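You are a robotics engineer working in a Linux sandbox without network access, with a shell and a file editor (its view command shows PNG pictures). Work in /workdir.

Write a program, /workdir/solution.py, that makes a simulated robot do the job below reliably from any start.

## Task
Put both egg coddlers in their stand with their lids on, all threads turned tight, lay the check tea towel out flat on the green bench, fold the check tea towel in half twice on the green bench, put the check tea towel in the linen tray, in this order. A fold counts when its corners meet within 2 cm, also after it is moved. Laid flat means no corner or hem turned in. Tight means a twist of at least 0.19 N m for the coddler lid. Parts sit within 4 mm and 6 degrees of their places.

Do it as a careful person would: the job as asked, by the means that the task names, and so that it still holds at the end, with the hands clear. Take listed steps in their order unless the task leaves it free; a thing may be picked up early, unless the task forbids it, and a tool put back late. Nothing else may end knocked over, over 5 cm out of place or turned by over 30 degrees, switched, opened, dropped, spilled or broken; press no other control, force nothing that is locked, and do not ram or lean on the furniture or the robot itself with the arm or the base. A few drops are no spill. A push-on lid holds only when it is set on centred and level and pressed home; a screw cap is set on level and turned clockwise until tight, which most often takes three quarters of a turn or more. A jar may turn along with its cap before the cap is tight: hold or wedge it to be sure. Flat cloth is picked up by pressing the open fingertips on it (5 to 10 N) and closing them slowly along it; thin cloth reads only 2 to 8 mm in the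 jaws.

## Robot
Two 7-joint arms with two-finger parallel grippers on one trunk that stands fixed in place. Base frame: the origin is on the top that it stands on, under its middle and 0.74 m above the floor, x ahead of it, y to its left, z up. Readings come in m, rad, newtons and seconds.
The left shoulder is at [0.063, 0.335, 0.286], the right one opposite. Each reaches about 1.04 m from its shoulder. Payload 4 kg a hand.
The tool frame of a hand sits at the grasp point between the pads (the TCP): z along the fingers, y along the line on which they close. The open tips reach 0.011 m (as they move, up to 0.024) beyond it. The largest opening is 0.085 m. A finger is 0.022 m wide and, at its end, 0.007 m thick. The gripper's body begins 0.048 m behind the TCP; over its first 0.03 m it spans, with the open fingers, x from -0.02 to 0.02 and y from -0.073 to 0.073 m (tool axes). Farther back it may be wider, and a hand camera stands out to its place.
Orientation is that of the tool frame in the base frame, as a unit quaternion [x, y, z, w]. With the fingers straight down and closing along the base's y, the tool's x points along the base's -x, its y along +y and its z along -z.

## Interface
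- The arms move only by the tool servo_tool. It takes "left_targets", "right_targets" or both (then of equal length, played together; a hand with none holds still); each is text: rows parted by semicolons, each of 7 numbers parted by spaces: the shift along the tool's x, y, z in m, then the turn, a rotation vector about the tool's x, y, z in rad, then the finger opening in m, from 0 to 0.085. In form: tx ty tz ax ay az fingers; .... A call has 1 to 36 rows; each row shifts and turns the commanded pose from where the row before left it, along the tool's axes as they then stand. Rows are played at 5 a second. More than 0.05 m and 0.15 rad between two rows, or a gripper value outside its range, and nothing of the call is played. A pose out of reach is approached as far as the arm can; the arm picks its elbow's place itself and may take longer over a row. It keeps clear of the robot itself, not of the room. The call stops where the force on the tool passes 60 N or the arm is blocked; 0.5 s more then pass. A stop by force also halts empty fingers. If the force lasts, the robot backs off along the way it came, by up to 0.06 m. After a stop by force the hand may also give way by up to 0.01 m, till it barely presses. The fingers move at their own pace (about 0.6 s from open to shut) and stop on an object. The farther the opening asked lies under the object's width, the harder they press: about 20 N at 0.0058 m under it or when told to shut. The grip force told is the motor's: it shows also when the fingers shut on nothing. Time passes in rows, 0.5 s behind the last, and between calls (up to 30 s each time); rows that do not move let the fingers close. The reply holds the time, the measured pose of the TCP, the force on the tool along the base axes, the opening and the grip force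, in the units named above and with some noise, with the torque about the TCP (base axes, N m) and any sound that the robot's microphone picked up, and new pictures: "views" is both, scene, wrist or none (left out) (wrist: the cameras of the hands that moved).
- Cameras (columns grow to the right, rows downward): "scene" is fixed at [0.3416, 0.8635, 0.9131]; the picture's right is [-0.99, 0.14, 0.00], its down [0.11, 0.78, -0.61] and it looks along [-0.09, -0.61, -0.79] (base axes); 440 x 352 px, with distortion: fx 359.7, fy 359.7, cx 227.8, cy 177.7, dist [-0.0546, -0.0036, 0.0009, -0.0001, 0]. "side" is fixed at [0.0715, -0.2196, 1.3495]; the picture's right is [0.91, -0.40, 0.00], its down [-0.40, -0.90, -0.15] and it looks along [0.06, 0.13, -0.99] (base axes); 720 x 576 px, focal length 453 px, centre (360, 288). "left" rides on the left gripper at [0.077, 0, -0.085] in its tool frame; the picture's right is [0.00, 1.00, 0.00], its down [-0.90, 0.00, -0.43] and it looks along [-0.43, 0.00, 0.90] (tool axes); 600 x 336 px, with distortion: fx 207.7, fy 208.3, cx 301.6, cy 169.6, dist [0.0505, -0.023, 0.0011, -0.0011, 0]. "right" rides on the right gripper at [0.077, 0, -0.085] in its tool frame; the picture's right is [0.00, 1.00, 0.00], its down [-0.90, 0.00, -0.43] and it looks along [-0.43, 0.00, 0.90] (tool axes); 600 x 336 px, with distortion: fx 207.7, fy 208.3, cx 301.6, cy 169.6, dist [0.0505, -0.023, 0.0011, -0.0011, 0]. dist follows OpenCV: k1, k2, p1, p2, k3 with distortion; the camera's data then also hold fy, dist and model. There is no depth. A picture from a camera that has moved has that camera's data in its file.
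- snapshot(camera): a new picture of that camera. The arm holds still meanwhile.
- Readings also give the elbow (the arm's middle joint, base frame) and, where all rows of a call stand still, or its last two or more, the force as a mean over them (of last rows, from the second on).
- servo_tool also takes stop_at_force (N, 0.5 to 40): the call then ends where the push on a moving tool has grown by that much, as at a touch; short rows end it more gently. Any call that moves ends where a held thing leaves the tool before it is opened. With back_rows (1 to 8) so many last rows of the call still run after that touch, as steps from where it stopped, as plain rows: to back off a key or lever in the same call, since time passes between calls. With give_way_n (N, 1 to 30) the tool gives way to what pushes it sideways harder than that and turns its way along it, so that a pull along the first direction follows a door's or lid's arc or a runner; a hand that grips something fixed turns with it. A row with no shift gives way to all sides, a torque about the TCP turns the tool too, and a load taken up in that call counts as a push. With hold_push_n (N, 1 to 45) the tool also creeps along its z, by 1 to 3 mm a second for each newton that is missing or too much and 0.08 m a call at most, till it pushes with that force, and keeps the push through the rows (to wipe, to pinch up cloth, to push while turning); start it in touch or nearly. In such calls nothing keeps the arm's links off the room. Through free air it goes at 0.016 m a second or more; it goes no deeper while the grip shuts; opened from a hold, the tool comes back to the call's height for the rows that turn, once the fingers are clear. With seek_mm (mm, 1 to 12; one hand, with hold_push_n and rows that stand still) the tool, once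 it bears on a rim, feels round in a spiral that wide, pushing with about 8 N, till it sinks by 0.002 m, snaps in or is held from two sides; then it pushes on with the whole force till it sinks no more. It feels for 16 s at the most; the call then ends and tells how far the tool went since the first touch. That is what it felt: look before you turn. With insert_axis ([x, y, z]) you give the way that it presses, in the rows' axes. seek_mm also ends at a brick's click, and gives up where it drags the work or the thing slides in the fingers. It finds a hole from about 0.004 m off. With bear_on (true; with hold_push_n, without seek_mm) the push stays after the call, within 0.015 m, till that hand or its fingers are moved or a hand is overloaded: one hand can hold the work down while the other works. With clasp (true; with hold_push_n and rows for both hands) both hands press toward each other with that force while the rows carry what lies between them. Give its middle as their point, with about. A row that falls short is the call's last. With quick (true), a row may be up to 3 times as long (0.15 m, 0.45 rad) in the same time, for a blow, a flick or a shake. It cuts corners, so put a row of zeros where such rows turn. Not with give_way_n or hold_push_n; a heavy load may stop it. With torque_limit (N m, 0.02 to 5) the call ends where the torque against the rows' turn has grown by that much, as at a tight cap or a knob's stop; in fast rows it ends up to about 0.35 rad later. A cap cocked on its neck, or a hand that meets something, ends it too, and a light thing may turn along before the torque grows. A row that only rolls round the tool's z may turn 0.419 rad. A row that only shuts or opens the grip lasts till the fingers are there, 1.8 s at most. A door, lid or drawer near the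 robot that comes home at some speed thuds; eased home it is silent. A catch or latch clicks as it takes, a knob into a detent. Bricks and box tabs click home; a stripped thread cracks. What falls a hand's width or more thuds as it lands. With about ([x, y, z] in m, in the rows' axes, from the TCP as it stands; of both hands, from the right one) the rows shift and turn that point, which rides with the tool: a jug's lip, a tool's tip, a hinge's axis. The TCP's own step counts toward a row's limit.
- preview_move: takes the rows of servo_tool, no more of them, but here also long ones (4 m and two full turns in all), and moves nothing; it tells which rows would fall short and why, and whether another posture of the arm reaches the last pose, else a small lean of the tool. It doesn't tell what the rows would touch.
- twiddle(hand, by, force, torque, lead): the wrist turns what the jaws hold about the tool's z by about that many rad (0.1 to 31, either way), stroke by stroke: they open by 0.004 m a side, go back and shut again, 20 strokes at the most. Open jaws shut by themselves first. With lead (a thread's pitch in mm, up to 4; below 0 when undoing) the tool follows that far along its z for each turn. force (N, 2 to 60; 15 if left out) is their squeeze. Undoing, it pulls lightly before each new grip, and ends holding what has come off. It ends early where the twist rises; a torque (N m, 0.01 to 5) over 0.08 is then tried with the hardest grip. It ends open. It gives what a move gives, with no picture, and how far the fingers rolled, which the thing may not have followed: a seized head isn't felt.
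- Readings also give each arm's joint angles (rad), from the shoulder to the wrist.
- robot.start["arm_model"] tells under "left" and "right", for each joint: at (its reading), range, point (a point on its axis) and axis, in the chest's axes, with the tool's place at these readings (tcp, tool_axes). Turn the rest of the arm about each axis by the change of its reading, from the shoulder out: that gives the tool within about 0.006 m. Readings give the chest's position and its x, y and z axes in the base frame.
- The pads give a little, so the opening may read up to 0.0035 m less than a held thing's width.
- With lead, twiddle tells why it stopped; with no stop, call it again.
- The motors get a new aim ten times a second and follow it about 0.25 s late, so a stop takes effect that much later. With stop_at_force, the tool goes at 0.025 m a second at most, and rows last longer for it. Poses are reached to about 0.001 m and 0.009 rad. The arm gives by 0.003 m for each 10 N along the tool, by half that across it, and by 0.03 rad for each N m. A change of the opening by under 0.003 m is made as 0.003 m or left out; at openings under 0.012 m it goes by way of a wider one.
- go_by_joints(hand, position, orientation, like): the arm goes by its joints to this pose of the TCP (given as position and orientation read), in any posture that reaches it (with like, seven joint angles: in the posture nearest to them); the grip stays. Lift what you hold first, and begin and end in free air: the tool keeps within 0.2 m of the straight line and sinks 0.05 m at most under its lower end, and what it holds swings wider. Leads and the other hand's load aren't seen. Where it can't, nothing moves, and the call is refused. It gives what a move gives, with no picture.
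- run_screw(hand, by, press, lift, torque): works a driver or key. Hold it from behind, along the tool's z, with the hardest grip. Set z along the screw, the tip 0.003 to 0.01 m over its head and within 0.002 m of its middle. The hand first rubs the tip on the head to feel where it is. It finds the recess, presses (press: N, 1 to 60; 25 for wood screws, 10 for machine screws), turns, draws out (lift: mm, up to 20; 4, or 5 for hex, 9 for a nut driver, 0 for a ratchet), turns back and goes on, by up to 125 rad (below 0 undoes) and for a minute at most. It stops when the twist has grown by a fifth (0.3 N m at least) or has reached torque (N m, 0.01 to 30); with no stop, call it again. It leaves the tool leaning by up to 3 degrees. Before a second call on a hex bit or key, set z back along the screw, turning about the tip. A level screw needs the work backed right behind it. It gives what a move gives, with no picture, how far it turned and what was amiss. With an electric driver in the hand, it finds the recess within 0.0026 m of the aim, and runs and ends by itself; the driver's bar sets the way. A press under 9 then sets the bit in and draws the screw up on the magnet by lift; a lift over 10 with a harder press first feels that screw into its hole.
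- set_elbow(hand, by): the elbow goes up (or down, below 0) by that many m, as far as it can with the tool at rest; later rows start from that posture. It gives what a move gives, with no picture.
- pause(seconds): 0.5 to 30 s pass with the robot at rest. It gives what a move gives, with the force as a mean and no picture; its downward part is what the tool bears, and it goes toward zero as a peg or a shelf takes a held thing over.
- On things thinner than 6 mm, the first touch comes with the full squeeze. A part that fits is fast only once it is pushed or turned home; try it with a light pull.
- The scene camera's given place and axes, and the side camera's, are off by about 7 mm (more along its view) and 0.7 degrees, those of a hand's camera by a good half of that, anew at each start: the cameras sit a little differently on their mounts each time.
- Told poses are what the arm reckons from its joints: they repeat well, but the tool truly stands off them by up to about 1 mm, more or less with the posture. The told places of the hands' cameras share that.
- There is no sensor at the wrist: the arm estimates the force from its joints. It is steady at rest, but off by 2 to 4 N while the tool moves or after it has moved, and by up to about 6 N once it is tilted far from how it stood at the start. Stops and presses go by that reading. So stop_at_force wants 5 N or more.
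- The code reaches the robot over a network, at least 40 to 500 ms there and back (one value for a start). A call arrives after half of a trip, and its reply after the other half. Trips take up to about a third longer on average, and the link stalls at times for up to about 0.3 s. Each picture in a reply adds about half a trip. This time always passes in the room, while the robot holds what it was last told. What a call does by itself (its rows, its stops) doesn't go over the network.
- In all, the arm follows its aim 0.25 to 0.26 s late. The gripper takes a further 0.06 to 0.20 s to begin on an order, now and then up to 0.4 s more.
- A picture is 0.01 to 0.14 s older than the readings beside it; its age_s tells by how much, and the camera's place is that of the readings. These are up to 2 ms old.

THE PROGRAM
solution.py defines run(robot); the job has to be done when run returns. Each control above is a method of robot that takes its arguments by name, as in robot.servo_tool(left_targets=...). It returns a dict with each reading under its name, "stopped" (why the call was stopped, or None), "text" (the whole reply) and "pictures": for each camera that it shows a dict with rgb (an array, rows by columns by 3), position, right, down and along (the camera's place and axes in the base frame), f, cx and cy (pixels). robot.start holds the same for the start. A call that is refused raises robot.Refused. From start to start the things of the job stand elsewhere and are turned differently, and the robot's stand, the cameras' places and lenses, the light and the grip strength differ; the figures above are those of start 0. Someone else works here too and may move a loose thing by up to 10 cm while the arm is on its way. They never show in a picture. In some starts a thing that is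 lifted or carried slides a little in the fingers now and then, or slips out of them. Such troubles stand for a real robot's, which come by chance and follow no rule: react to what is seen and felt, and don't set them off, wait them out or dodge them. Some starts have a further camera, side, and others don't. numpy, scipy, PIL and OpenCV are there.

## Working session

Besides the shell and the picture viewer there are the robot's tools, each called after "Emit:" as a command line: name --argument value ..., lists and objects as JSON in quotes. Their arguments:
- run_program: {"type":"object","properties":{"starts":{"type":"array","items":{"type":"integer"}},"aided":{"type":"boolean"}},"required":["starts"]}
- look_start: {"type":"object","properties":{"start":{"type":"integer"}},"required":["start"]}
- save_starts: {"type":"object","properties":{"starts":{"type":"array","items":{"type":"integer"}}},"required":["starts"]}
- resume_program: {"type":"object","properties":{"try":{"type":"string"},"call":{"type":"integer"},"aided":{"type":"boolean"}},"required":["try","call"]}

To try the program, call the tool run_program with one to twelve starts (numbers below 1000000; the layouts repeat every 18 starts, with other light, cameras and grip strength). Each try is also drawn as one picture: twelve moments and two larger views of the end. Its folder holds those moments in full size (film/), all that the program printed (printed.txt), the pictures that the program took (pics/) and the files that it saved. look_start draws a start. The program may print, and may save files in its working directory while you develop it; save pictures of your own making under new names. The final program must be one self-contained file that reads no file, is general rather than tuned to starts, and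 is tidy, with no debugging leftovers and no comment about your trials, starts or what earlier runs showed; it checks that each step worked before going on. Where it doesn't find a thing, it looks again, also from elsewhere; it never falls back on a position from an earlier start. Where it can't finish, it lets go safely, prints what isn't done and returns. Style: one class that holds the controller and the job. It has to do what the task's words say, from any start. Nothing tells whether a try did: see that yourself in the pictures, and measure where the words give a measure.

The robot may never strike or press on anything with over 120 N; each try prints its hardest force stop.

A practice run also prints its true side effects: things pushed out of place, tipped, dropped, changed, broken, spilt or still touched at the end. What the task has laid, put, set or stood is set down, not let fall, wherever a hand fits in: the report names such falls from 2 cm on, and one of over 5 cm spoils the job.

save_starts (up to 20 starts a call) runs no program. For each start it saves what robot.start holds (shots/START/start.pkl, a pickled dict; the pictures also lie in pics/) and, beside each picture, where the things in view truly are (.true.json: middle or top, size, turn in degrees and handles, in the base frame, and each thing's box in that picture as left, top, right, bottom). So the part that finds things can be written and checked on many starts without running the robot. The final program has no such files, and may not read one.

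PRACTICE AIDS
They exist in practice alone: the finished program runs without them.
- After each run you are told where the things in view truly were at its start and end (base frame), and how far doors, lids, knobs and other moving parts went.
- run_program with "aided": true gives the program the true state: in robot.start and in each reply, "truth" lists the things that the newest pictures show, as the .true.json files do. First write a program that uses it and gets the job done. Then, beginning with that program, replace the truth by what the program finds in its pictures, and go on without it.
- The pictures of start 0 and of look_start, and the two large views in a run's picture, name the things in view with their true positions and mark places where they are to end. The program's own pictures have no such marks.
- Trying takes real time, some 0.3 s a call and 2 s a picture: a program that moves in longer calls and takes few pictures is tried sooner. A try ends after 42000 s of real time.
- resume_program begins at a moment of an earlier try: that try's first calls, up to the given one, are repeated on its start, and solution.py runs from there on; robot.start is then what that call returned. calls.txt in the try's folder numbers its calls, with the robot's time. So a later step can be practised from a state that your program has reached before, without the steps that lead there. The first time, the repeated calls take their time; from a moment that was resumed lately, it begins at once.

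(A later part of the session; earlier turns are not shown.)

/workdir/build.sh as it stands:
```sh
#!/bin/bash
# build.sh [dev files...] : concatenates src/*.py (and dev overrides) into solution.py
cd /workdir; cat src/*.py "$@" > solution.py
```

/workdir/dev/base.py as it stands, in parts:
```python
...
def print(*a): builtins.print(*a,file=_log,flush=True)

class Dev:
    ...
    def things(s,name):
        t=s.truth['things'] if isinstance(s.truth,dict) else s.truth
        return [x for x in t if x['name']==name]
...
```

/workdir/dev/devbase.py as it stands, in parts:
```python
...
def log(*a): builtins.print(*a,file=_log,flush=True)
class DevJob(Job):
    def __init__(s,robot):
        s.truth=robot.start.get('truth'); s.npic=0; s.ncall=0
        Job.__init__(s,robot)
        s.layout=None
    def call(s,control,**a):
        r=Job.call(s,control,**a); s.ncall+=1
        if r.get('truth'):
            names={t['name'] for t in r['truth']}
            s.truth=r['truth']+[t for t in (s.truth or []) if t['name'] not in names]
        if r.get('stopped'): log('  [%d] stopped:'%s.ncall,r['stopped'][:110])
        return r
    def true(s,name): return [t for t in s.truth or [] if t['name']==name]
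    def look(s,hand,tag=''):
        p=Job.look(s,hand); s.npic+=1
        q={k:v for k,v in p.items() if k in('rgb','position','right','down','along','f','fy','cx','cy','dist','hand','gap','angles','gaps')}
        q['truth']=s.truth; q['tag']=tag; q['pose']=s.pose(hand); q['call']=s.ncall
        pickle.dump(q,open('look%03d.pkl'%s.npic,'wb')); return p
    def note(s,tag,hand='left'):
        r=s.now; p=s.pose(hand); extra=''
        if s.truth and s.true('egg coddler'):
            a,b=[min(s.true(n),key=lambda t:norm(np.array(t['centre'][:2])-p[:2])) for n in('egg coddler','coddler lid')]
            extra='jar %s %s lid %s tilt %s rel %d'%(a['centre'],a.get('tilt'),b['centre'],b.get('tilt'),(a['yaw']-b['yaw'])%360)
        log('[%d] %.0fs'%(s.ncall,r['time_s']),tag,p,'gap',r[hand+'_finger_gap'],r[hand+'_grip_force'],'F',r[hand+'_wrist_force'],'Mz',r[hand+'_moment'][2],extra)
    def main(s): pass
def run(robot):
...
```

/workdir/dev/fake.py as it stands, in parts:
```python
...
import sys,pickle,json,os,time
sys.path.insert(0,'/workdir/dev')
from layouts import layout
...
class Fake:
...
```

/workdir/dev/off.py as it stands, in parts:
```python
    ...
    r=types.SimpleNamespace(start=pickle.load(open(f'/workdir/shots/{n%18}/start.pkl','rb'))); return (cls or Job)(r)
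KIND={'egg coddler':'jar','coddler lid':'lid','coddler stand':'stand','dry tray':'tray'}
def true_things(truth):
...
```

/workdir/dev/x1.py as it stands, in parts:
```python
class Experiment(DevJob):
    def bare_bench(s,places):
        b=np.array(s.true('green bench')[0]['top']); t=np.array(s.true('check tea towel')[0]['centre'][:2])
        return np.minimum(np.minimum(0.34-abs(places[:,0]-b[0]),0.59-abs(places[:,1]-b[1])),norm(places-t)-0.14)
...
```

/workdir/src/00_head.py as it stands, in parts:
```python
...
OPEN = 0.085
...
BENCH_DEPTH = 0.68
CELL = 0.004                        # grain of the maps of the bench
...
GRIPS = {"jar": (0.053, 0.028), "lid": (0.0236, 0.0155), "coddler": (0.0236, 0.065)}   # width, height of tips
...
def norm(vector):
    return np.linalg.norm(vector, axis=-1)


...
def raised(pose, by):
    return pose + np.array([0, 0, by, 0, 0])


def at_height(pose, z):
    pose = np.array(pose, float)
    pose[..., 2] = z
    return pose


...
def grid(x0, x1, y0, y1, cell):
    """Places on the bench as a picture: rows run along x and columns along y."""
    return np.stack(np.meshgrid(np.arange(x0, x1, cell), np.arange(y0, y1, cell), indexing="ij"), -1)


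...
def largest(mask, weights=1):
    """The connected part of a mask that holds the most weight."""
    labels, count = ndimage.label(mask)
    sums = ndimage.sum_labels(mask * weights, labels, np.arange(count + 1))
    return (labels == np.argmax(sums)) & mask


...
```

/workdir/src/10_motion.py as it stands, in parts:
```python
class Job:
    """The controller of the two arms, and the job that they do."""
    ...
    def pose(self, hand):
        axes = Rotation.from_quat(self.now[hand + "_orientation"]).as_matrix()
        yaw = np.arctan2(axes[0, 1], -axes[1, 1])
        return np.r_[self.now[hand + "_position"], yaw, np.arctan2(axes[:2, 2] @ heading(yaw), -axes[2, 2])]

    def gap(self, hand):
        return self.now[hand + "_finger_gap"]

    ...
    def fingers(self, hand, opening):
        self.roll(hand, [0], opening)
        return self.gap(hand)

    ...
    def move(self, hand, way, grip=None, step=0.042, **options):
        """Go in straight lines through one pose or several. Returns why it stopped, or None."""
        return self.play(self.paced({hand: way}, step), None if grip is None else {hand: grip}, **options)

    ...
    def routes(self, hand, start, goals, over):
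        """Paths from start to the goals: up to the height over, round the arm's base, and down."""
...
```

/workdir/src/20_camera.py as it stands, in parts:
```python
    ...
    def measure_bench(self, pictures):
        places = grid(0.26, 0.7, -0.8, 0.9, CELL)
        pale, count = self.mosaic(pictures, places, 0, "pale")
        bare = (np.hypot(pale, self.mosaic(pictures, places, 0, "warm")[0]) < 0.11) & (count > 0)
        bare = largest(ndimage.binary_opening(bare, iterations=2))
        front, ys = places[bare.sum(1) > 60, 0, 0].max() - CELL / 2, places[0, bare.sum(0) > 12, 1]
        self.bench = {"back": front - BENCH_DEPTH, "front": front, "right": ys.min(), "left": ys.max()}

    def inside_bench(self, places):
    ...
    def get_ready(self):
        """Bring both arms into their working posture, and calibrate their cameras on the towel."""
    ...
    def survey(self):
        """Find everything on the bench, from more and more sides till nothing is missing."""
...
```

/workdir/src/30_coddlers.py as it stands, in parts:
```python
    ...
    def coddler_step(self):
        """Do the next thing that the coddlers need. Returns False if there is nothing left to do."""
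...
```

```bash
cd /workdir && python3 - <<'E'
p='/workdir/src/20_camera.py'; s=open(p).read()
s=s.replace('''        bare = largest(ndimage.binary_opening(bare, iterations=2))
        front, ys = places[bare.sum(1) > 60, 0, 0].max() - CELL / 2, places[0, bare.sum(0) > 12, 1]
        self.bench = {"back": front - BENCH_DEPTH, "front": front, "right": ys.min(), "left": ys.max()}
''','''        bare = ndimage.binary_opening(bare, np.ones((9, 9)))
        front, ys = places[bare.sum(1) > 60, 0, 0].max() - 0.007, places[0, bare.any(0), 1]
        self.bench = {"back": front - BENCH_DEPTH, "front": front, "right": ys.min() + 0.008, "left": ys.max() - 0.008}
''')
open(p,'w').write(s)
p='/workdir/src/30_coddlers.py'; s=open(p).read()
s+='''    def put_back(self):
        """After a mishap: set what is in the hand back where it came from, and get clear."""
        if self.taken and abs(self.gap("left") - GRIPS[self.taken[0]["kind"]][0]) < 0.005:
            here, grip = self.pose("left"), self.taken[1]
            if norm(here[:2] - grip[:2]) > 0.01:
                self.move("left", self.routes("left", here, grip, max(here[2], grip[2] + 0.09))[:-1], step=0.03)
            self.move("left", raised(grip, -0.012), step=0.004, stop_at_force=6)
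        self.taken = None
        self.fingers("left", min(self.gap("left") + 0.014, OPEN))
        here = self.pose("left")
        self.move("left", at_height(here, max(here[2], 0.17)))

    def do_coddlers(self):
        for _ in range(8):
            try:
                self.survey()
                if not self.coddler_step():
                    return
                while self.coddler_step():
                    pass
            except RuntimeError as trouble:
                print(f"Trying again: {trouble}.")
                self.put_back()
        raise RuntimeError("the coddlers keep going wrong")

'''
open(p,'w').write(s)
p='/workdir/dev/devbase.py'; s=open(p).read()
s=s.replace("class DevJob(Job):","def print(*a): log('PRINT',*a); builtins.print(*[str(x)[:90] for x in a])\nclass DevJob(Job):")
s=s.replace("    def main(s): pass","""    def errors(s,things):
        out=[]
        for t in things:
            n={'jar':'egg coddler','coddler':'egg coddler','lid':'coddler lid','stand':'coddler stand','tray':'dry tray'}[t['kind']]
            c=[np.array((u.get('centre') or u['top'])[:2]) for u in s.true(n)]
            if c: out.append('%s %s (%.2f)'%(t['kind'],np.round(1000*min((t['at']-x for x in c),key=norm),1),t.get('score',0)))
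        return ' '.join(out)
    def locate(s,thing,picture,**k):
        try: Job.locate(s,thing,picture,**k)
        finally: log('  [%d] locate pic %d'%(s.ncall,s.npic),s.errors([dict(thing,score=s.fit(dict(thing),[picture]))]))
    def sort_out(s,pictures):
        Job.sort_out(s,pictures); log('[%d] survey'%s.ncall,s.bench,s.errors(s.things))
    def calibrate(s,pictures):
        Job.calibrate(s,pictures); log('calibrated',len(pictures),s.mount[pictures[0]['hand']]*1000)
    def main(s): pass""")
open(p,'w').write(s)
E
cat > dev/x3.py <<'E'
class Experiment(DevJob):
    def main(s):
        s.get_ready(); s.do_coddlers()
E
./build.sh dev/devbase.py dev/x3.py
cat > /tmp/t1.py <<'E'
exec(open('/workdir/dev/fake.py').read())
sys.path.insert(0,'/workdir/dev')
KIND={'egg coddler':'jar','coddler lid':'lid','coddler stand':'stand','dry tray':'tray'}
class T(Experiment):
    def locate(s,thing,pic,**k):
        if not s.taken: s.expect=GRIPS[thing['kind']][0]; s.info.append('%s:%.2f'%(thing['kind'][0],s.pose('left')[4]))
    def look(s,*a): s.nl=getattr(s,'nl',0)+1; return dict(seen=np.zeros((9,9),np.float32))
    def fit(s,*a): return 0
    def project(s,*a): return np.zeros((3,2),np.float32)
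    def calibrate(s,p): s.info.append('cal%d'%len(p))
    def measure_bench(s,p):
        b=s.true('green bench')[0]['top']; s.bench=dict(back=b[0]-.34,front=b[0]+.34,right=b[1]-.59,left=b[1]+.59)
    def cloth_map(s,p,places): return norm(places-s.true('check tea towel')[0]['centre'][:2])<0.12
    def sort_out(s,p):
        s.info.append('sv%d'%len(p))
        if s.things: return
        places = grid(-0.3, 0.7, -0.8, 0.9, 0.008); s.cloth=places[s.cloth_map(0,places)]
        for t in s.truth:
            if t['name'] in KIND: s.things.append(dict(kind=KIND[t['name']],at=np.array((t.get('centre') or t['top'])[:2]),z=0.0,yaw=np.radians(t['yaw']+90)))
    def put_back(s): raise RuntimeError('fail')
    def lift_elbow(s,h,slump=0.01):
        if slump<0.01: s.info.append('F')
        Job.lift_elbow(s,h,slump)
for n in (map(int,sys.argv[1:]) if sys.argv[1:] else range(18)):
    r=Fake(n); j=r.job=T(r); j.info=[]; t0=time.time()
    try: j.main(); res='ok'
    except RuntimeError as e: res=str(e)
    builtins.print(n,res,'sim %.0f cpu %.0f'%(r.t,time.time()-t0),' '.join(j.info).replace(':0.00','').replace(':-0.00',''),flush=True)
E
python3 /tmp/t1.py
```

```text
Trying again: no grip on the lid is in reach.
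0 fail sim 64 cpu 1 cal5 cal5 F sv4 F
1 ok sim 277 cpu 2 cal5 F cal5 sv5 l c c c c j:-0.30 l:-0.30 c c c c sv5
Trying again: no grip on the coddler is in reach.
2 fail sim 85 cpu 1 cal5 F cal5 sv5 l F
3 ok sim 269 cpu 2 cal5 F cal5 sv5 l c c c c:-0.30 j:-0.30 l c c c c sv5
Trying again: no grip on the lid is in reach.
4 fail sim 50 cpu 1 cal5 F F F cal2 F F F F sv1 F
Trying again: no grip on the coddler is in reach.
5 fail sim 84 cpu 1 cal5 F cal5 F sv4 l F
6 ok sim 294 cpu 2 cal5 cal5 F sv5 j l c c c c j:-0.30 l c c c c F sv5
Trying again: no grip on the coddler is in reach.
7 fail sim 91 cpu 1 cal5 cal5 F sv5 F l F
8 ok sim 279 cpu 3 cal5 cal5 F sv4 l c c F c c:-0.30 j:-0.45 l c c c c F F sv3
9 ok sim 292 cpu 2 cal5 F cal5 F sv4 j l c c c c j:-0.30 l:-0.30 c c c c sv5
10 ok sim 276 cpu 2 cal5 F cal5 sv5 l c c c c j:-0.30 l c c c c sv5
11 ok sim 291 cpu 3 cal5 F cal5 F sv4 j:0.35 l c c c c j:-0.30 l c c c c sv5
12 the right hand finds no free way sim 35 cpu 0 cal5 F
13 ok sim 294 cpu 3 cal5 F cal5 sv5 j:-0.30 l c c c c j:-0.30 l:-0.30 c c c c F sv4
14 ok sim 279 cpu 2 cal5 F cal4 sv5 l c c c c j l c c c c sv5
Trying again: no grip on the jar is in reach.
15 fail sim 64 cpu 1 cal5 cal5 F sv4 F
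16 ok sim 284 cpu 2 cal5 F cal5 F sv5 l c c c c j:-0.30 l c c c c sv5
17 the right hand finds no free way sim 35 cpu 0 cal5 F
```

```bash
cd /workdir && ls && wc -l src/* dev/*
```

```text
build.sh
dev
pics
runs
shots
show_starts.py
solution.py
src
start0
tile.py
view
  134 src/00_head.py
  230 src/10_motion.py
  290 src/20_camera.py
  221 src/30_coddlers.py
   93 dev/base.py
   14 dev/cam.py
   11 dev/data.py
   50 dev/devbase.py
   17 dev/e1.py
   35 dev/e2.py
   17 dev/e3.py
   36 dev/e4.py
   39 dev/e5.py
   30 dev/e6.py
   35 dev/e7.py
   41 dev/fake.py
   30 dev/fit.py
   33 dev/kin0.py
    9 dev/layouts.py
    9 dev/off.py
   25 dev/x1.py
   32 dev/x2.py
    3 dev/x3.py
 1434 total
```

```bash
cd /workdir && cat src/00_head.py src/10_motion.py
```

```text
"""Close two egg coddlers and stand them in their stand; spread, fold and stow a tea towel.

A pose is the vector (x, y, z, yaw, tilt): the fingers always close along a level line, the hand
camera sits on the side that yaw points to, and a positive tilt leans the fingers toward that side.
"""
import cv2
import numpy as np
from scipy import ndimage, optimize
from scipy.spatial.transform import Rotation

HANDS = ("left", "right")
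OPEN = 0.085
TO_WRIST = 0.31
MAST = ((0.0, 0.0, 0.025, 2.0), (0.0, 0.0, 0.055, 0.12))   # upright cylinders: x, y, radius, top

BENCH_DEPTH = 0.68
CELL = 0.004                        # grain of the maps of the bench
SURVEY = (((0.32, 0.14, 0.33, -1.57, 0.2), (0.4, 0.3, 0.33, 0, 0.15), (0.3, 0.3, 0.33, 1.57, 0.3),
           (0.24, 0.54, 0.33, 1.57, 0.15)),
          ((0.12, 0.62, 0.25, 1.57, 0), (0.42, 0.5, 0.25, 0, 0.1), (0.42, 0.1, 0.25, 0, 0.1)),
          ((0.3, 0.5, 0.22, 0.8, -0.1), (0.28, 0.12, 0.22, -0.8, -0.1), (0.36, -0.12, 0.3, -1.57, 0.3)))

WELL, WELL_FLOOR = 0.036, 0.012     # a well's distance from the stand's middle, and its floor
LID_RESTS = 0.0525                  # height of a lid's lower edge while it rests loose on a jar
SWEEP = 5.4                         # turn of one screwing stroke
BULK = {"jar": [(0.027, 0.058)], "lid": [(0.029, 0.013), (0.012, 0.035)],
        "coddler": [(0.029, 0.063), (0.012, 0.085)]}                      # radius and top
GRIPS = {"jar": (0.053, 0.028), "lid": (0.0236, 0.0155), "coddler": (0.0236, 0.065)}   # width, height of tips


def wrap(angle):
    return (angle + np.pi) % (2 * np.pi) - np.pi


def heading(angle):
    return np.stack([np.cos(angle), np.sin(angle)], -1)


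def bearing(vector):
    return np.arctan2(vector[..., 1], vector[..., 0])


def norm(vector):
    return np.linalg.norm(vector, axis=-1)


def tool_axes(pose):
    """The tool's x, y and z as the columns of a matrix, for one pose or an array of them."""
    c, s = np.cos(pose[..., 3]), np.sin(pose[..., 3])
    ct, st = np.cos(pose[..., 4]), np.sin(pose[..., 4])
    columns = ((ct * c, ct * s, st), (s, -c, 0 * c), (st * c, st * s, -ct))
    return np.stack([np.stack(column, -1) for column in columns], -1)


def raised(pose, by):
    return pose + np.array([0, 0, by, 0, 0])


def at_height(pose, z):
    pose = np.array(pose, float)
    pose[..., 2] = z
    return pose


def blend(start, end, steps):
    """Evenly spaced states after start, up to end, along the last axis but one."""
    share = np.linspace(0, 1, steps + 1)[1:, None]
    return start[..., None, :] + share * (end - start)[..., None, :]


def tip_reach(gap):
    """How far the fingertips stand beyond the TCP at this opening."""
    return np.interp(gap, [0, 0.035, 0.058, OPEN], [0.027, 0.0255, 0.021, 0.012])


def hand_balls(gap):
    """Balls (x, y, z, radius) in the tool frame that cover the hand; the first two are the tips."""
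    tip, half = tip_reach(gap), gap / 2
    pairs = [(0, half + 0.002, tip - 0.008, 0.008), (0, half + 0.005, tip - 0.026, 0.012),
             (0, half + 0.012, -0.035, 0.017), (0, max(half + 0.01, 0.04), -0.065, 0.021),
             (0, 0.015, -0.115, 0.04), (0.085, 0.033, -0.097, 0.022)]
    middle = [(0.08, 0, -0.097, 0.022), (0, 0, -0.07, 0.022)]
    middle += [(0, 0, -back, 0.047) for back in (0.16, 0.21, 0.26, TO_WRIST)]
    return np.array([(x, side * y, z, r) for x, y, z, r in pairs for side in (1, -1)] + middle)


def cylinder_gap(balls, cylinders):
    """Distances between balls (..., 4) and upright cylinders (n, 4), as (..., n)."""
    across = norm(balls[..., None, :2] - cylinders[:, :2]) - cylinders[:, 2]
    above = balls[..., None, 2] - cylinders[:, 3]
    outside = np.hypot(np.maximum(across, 0), np.maximum(above, 0))
    return outside + np.minimum(np.maximum(across, above), 0) - balls[..., None, 3]


def grid(x0, x1, y0, y1, cell):
    """Places on the bench as a picture: rows run along x and columns along y."""
    return np.stack(np.meshgrid(np.arange(x0, x1, cell), np.arange(y0, y1, cell), indexing="ij"), -1)


def sample(image, pixels):
    return cv2.remap(image, pixels, None, cv2.INTER_LINEAR)


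def largest(mask, weights=1):
    """The connected part of a mask that holds the most weight."""
    labels, count = ndimage.label(mask)
    sums = ndimage.sum_labels(mask * weights, labels, np.arange(count + 1))
    return (labels == np.argmax(sums)) & mask


def summit(values):
    """Row and column of the highest value, to a fraction, and that value (0 if it lies on the edge)."""
    row, column = np.unravel_index(np.argmax(values), values.shape)
    if not (0 < row < values.shape[0] - 1 and 0 < column < values.shape[1] - 1):
        return np.array([row, column], float), 0.0
    lines = np.array([values[row - 1:row + 2, column], values[row, column - 1:column + 2]])
    return [row, column] + lines @ (-0.5, 0, 0.5) / (lines @ (-1, 2, -1) + 1e-9), values[row, column]


def body(*rings, core=(0, 0)):
    """Points of a convex body: level rings (radius, height), drawn out round a core of these half sizes."""
    out = heading((np.arange(32) + 0.5) * np.pi / 16)
    return np.vstack([np.c_[radius * out + np.sign(out) * core, np.full(32, z)] for radius, z in rings])


SHAPES = {"jar": body((0.0268, 0.02), (0.0268, 0.046), (0.0244, 0.0562)),
          "lid": body((0.028, 0.011), (0.0095, 0.0335)),
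          "coddler": body((0.0268, 0.02), (0.0268, 0.046), (0.028, 0.061), (0.0095, 0.0835)),
          "stand": body((0.0305, 0.001), (0.0305, 0.0105), core=(0.0405, 0.005)),
          "tray": body((0.013, 0.001), (0.013, 0.027), core=(0.126, 0.095))}
LOOKS = {"jar": ("grey", 0.046), "lid": ("grey", 0.011), "coddler": ("grey", 0.058),
         "stand": ("brown", 0.01), "tray": ("tan", 0.025)}   # the layer that shows a thing, height of its outline


class Job:
    """The controller of the two arms, and the job that they do."""

    def __init__(self, robot):
        self.robot = robot
        self.now = dict(robot.start)
        self.grip = {hand: OPEN for hand in HANDS}
        chest = np.array(self.now["chest position"])
        self.arms = {}
        for hand in HANDS:
            arm = {key: np.array(value, float) for key, value in robot.start["arm_model"][hand].items()}
            arm["point"] += chest
            arm["tcp"] += chest
            arm["axis"] /= norm(arm["axis"])[:, None]
            arm["tool_axes"] = Rotation.from_matrix(arm["tool_axes"].T).as_matrix()
            self.arms[hand] = arm
        self.base = {hand: self.arms[hand]["point"][0, :2] for hand in HANDS}
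        self.mount = {hand: np.zeros(6) for hand in HANDS}
        self.bench = {"back": -0.1}
        self.things, self.cloth, self.overview = [], np.zeros((0, 2)), []
        self.taken = None

    # ------------------------------------------------------------------ readings and rows

    def call(self, control, **arguments):
        reply = getattr(self.robot, control)(**arguments)
        self.now.update(reply)
        return reply

    def pose(self, hand):
        axes = Rotation.from_quat(self.now[hand + "_orientation"]).as_matrix()
        yaw = np.arctan2(axes[0, 1], -axes[1, 1])
        return np.r_[self.now[hand + "_position"], yaw, np.arctan2(axes[:2, 2] @ heading(yaw), -axes[2, 2])]

    def gap(self, hand):
        return self.now[hand + "_finger_gap"]

    def play(self, paths, grips=None, **options):
        """Play one row for each pose of the hands' paths. Returns why it stopped, or None."""
        texts = {}
        for hand, path in paths.items():
            places = np.vstack([self.now[hand + "_position"], path[:, :3]])
            turns = Rotation.concatenate([Rotation.from_quat(self.now[hand + "_orientation"]),
                                          Rotation.from_matrix(tool_axes(path))])
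            back = turns[:-1].inv()
            openings = np.broadcast_to((grips or {}).get(hand, self.grip[hand]), len(path))
            rows = np.c_[back.apply(np.diff(places, axis=0)), (back * turns[1:]).as_rotvec(), openings]
            texts[hand] = [" ".join(f"{value:.5f}" for value in row) for row in rows]
            self.grip[hand] = float(openings[-1])
        for first in range(0, len(path), 36):
            targets = {hand + "_targets": "; ".join(rows[first:first + 36]) for hand, rows in texts.items()}
            stopped = self.call("servo_tool", **targets, **options)["stopped"]
            if stopped:
                return stopped
        return None

    def roll(self, hand, turns, grips, **options):
        """Rows that stay in place and only roll about the fingers or work them."""
        turns, grips = np.broadcast_arrays(turns, grips)
        self.grip[hand] = float(grips[-1])
        rows = "; ".join(f"0 0 0 0 0 {turn:.4f} {grip:.4f}" for turn, grip in zip(turns, grips))
        return self.call("servo_tool", **{hand + "_targets": rows}, **options)["stopped"]

    def fingers(self, hand, opening):
        self.roll(hand, [0], opening)
        return self.gap(hand)

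    def paced(self, corners, step=0.042, ease=False):
        """Rows along the lines through the hands' corners, all hands keeping time."""
        lines = {}
        for hand, way in corners.items():
            lines[hand] = np.vstack([self.pose(hand), way])
            lines[hand][0, 3] = lines[hand][1, 3] - wrap(lines[hand][1, 3] - lines[hand][0, 3])
        moves = np.stack([np.diff(line, axis=0) for line in lines.values()])
        effort = np.maximum(norm(moves[..., :3]) / step, norm(moves[..., 3:]) / 0.135).max(0)
        clock = np.r_[0, np.cumsum(effort + 1e-6)]
        share = np.linspace(0, 1, int(clock[-1] * (1.5 if ease else 1)) + 2)[1:]
        ticks = clock[-1] * (share ** 2 * (3 - 2 * share) if ease else share)
        return {hand: np.stack([np.interp(ticks, clock, column) for column in line.T], -1)
                for hand, line in lines.items()}

    def move(self, hand, way, grip=None, step=0.042, **options):
        """Go in straight lines through one pose or several. Returns why it stopped, or None."""
        return self.play(self.paced({hand: way}, step), None if grip is None else {hand: grip}, **options)

    def go(self, hand, way, **options):
        """A move through free air, which has to arrive."""
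        stopped = self.move(hand, way, **options)
        if stopped or norm(self.pose(hand)[:3] - np.atleast_2d(way)[-1, :3]) > 0.012:
            raise RuntimeError(f"the {hand} hand did not arrive: {stopped or 'out of reach'}")

    # ------------------------------------------------------------------ planning

    def chain(self, hand, angles):
        """Joint points, joint axes, TCP and tool axes for a batch of joint angles."""
        arm = self.arms[hand]
        turn, shift = np.tile(np.eye(3), (len(angles), 1, 1)), np.zeros((len(angles), 3))
        points, axes = [], []
        for point, axis, angle in zip(arm["point"], arm["axis"], (angles - arm["at"]).T):
            points.append(turn @ point + shift)
            axes.append(turn @ axis)
            turn = turn @ Rotation.from_rotvec(angle[:, None] * axis).as_matrix()
            shift = points[-1] - turn @ point
        return np.stack(points, 1), np.stack(axes, 1), turn @ arm["tcp"] + shift, turn @ arm["tool_axes"]

    def arm_balls(self, hand, angles, gap):
        """Balls that cover the hand, then the forearm, then the upper arm, in the base frame."""
        points, _, tcp, axes = self.chain(hand, angles)
        local = hand_balls(gap)
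        centres = np.concatenate([tcp[:, None] + local[:, :3] @ axes.transpose(0, 2, 1),
                                  blend(points[:, 5], points[:, 3], 4), blend(points[:, 3], points[:, 1], 5)], 1)
        radii = np.r_[local[:, 3], [0.05] * 9]
        return np.concatenate([centres, np.broadcast_to(radii[:, None], centres.shape[:2] + (1,))], -1)

    def follow(self, hand, paths, angles=None):
        """Joint angles along a batch of paths, as the servo would find them, and what they miss by."""
        angles = np.broadcast_to(self.now[hand + "_joint angles"] if angles is None else angles, (len(paths), 7))
        course, misses = [], []
        for poses in paths.transpose(1, 0, 2):
            for _ in range(3):
                points, axes, tcp, turned = self.chain(hand, angles)
                twist = Rotation.from_matrix(tool_axes(poses) @ turned.transpose(0, 2, 1)).as_rotvec()
                error = np.c_[poses[:, :3] - tcp, twist]
                slopes = np.concatenate([np.cross(axes, tcp[:, None] - points), axes], -1)
                square = slopes.transpose(0, 2, 1) @ slopes + 1e-4 * np.eye(6)
                angles = angles + np.clip((slopes @ np.linalg.solve(square, error[..., None]))[..., 0], -0.4, 0.4)
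            course.append(angles)
            misses.append(norm(error[:, :3]))
        return np.stack(course, 1), np.stack(misses, 1)

    def slack(self, hand, paths, gap=None, skip=(), angles=None, alone=False):
        """For each path, the least room (m) that it leaves to joint limits, the robot and the things."""
        course, misses = self.follow(hand, paths, angles)
        limits = self.arms[hand]["range"]
        rooms = [0.12 * np.minimum(course - limits[:, 0], limits[:, 1] - course).min(-1),
                 0.12 * (course[..., 3] - 0.35), 0.05 - 10 * misses]
        balls = self.arm_balls(hand, course.reshape(-1, 7), self.grip[hand] if gap is None else gap)
        balls = balls.reshape(course.shape[:2] + (-1, 4))
        other = HANDS[hand == "left"]
        fixed = np.array(MAST + ((*self.base[other], 0.05, 0.35),))
        rooms.append(cylinder_gap(balls, fixed).min((-1, -2)) - 0.012)
        rooms.append(cylinder_gap(balls[:, :, :-7], np.array([(*self.base[hand], 0.05, 0.35)])).min((-1, -2)) - 0.012)
        rooms.append((balls[..., 0] - balls[..., 3]).min(-1) - self.bench["back"] - 0.01)
        rooms.append((balls[:, :, 2:, 2] - balls[:, :, 2:, 3]).min(-1) + 0.01)
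        things = [cylinder for thing in self.things if not any(thing is one for one in skip)
                  for cylinder in self.cylinders(thing)]
        if things:
            rooms.append(2 * cylinder_gap(balls, np.array(things)).min((-1, -2)))
        if not alone:
            theirs = self.arm_balls(other, np.array([self.now[other + "_joint angles"]]), self.grip[other])[0]
            apart = norm(balls[..., None, :3] - theirs[:, :3]) - balls[..., None, 3] - theirs[:, 3]
            rooms.append(apart.min((-1, -2)) - 0.012)
        return np.min(rooms, axis=(0, 2))

    def routes(self, hand, start, goals, over):
        """Paths from start to the goals: up to the height over, round the arm's base, and down."""
        start, goals = np.broadcast_arrays(start, goals)
        ends = []
        for pose in (start, goals):
            away = pose[..., :2] - self.base[hand]
            ends.append(np.stack([norm(away), bearing(away), np.maximum(pose[..., 2], over),
                                  wrap(pose[..., 3] - bearing(away)), pose[..., 4]], -1))
        polar = np.concatenate([ends[0][..., None, :], blend(*ends, 14)], -2)
        arc = np.concatenate([self.base[hand] + polar[..., :1] * heading(polar[..., 1]), polar[..., 2:]], -1)
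        arc[..., 3] += polar[..., 1]
        first, last = arc[..., 0, :], arc[..., -1, :]
        return np.concatenate([blend(at_height(first, start[..., 2]), first, 3), arc[..., 1:, :],
                               blend(last, at_height(last, goals[..., 2]), 5)], -2)

    def pick_route(self, hand, goals, over, gap=None, skip=(), merit=0.0):
        """The best of the routes to several goals that would all do, or None if none is free."""
        start = self.pose(hand)
        paths = self.routes(hand, start, goals, over)
        room = self.slack(hand, paths, gap, skip)
        turning = norm(paths[:, -1, 3:] - paths[:, 0, 3:])
        best = np.argmax(np.minimum(room, 0.03) + np.where(room > 0, merit - 0.002 * turning, -1))
        return paths[best] if room[best] > 0 else None

    def elbow_up(self, hand, pose):
        """Joint angles that reach a pose with the elbow up."""
        azimuth = bearing(pose[:2] - self.base[hand])
        seed = [azimuth * np.sign(self.arms[hand]["axis"][0, 2]), 0.4, 0, 1.8, 0, 1.0, 0]
        return self.follow(hand, np.tile(pose, (1, 4, 1)), np.array(seed))[0][0, -1]

    def rest(self, hand):
        return np.r_[self.base[hand] + [0.32, 0], 0.33, 0, 0.15]

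    def unwind(self, hand, pose):
        """Go by the joints to a pose in free air, into the posture with the elbow up."""
        self.call("go_by_joints", hand=hand, position=pose[:3].tolist(), like=self.elbow_up(hand, pose).tolist(),
                  orientation=Rotation.from_matrix(tool_axes(pose)).as_quat().tolist())

    def lift_elbow(self, hand, slump=0.01):
        """Bring an elbow that has swung sideways, and so sunk by more than slump, back up."""
        points = self.chain(hand, np.array([self.now[hand + "_joint angles"]]))[0][0]
        line = (points[5] - points[1]) / norm(points[5] - points[1])
        out = points[3] - points[1] - line * (line @ (points[3] - points[1]))
        missing = norm(out) * norm(line[:2]) - out[2]
        if missing > slump:
            self.call("set_elbow", hand=hand, by=float(missing))

    def planned(self, hand, plan):
        """The path that plan() gives from here or, failing that, from a fresh posture."""
        self.lift_elbow(hand, 0.07)
        path = plan()
        if path is None:
            here = self.pose(hand)
            away = here[:2] - self.base[hand]
            fresh = np.r_[self.base[hand] + away * max(1, 0.32 / norm(away)), max(here[2], 0.22), bearing(away), 0]
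            self.move(hand, self.routes(hand, here, fresh, 0.22))
            self.lift_elbow(hand, 0.004)
            path = plan()
        return path

    def travel(self, hand, goals, grip=None, over=0.2, needed=True):
        """Take the empty hand through the air to one of these poses, the earlier ones preferred."""
        goals = np.atleast_2d(goals)
        if norm(self.pose(hand)[:3] - goals[0, :3]) < 0.005 and abs(wrap(self.pose(hand)[3] - goals[0, 3])) < 0.05:
            return True
        path = self.planned(hand, lambda: self.pick_route(hand, goals, over, grip, merit=-0.003 * np.arange(len(goals))))
        if path is not None:
            self.go(hand, path, grip=grip)
        elif needed:
            raise RuntimeError(f"the {hand} hand finds no free way")
        return path is not None

    def park(self, hand):
        side = np.sign(self.base[hand][1])
        self.travel(hand, self.rest(hand) + [0, side * 0.05, 0, 0, 0], grip=OPEN)
```

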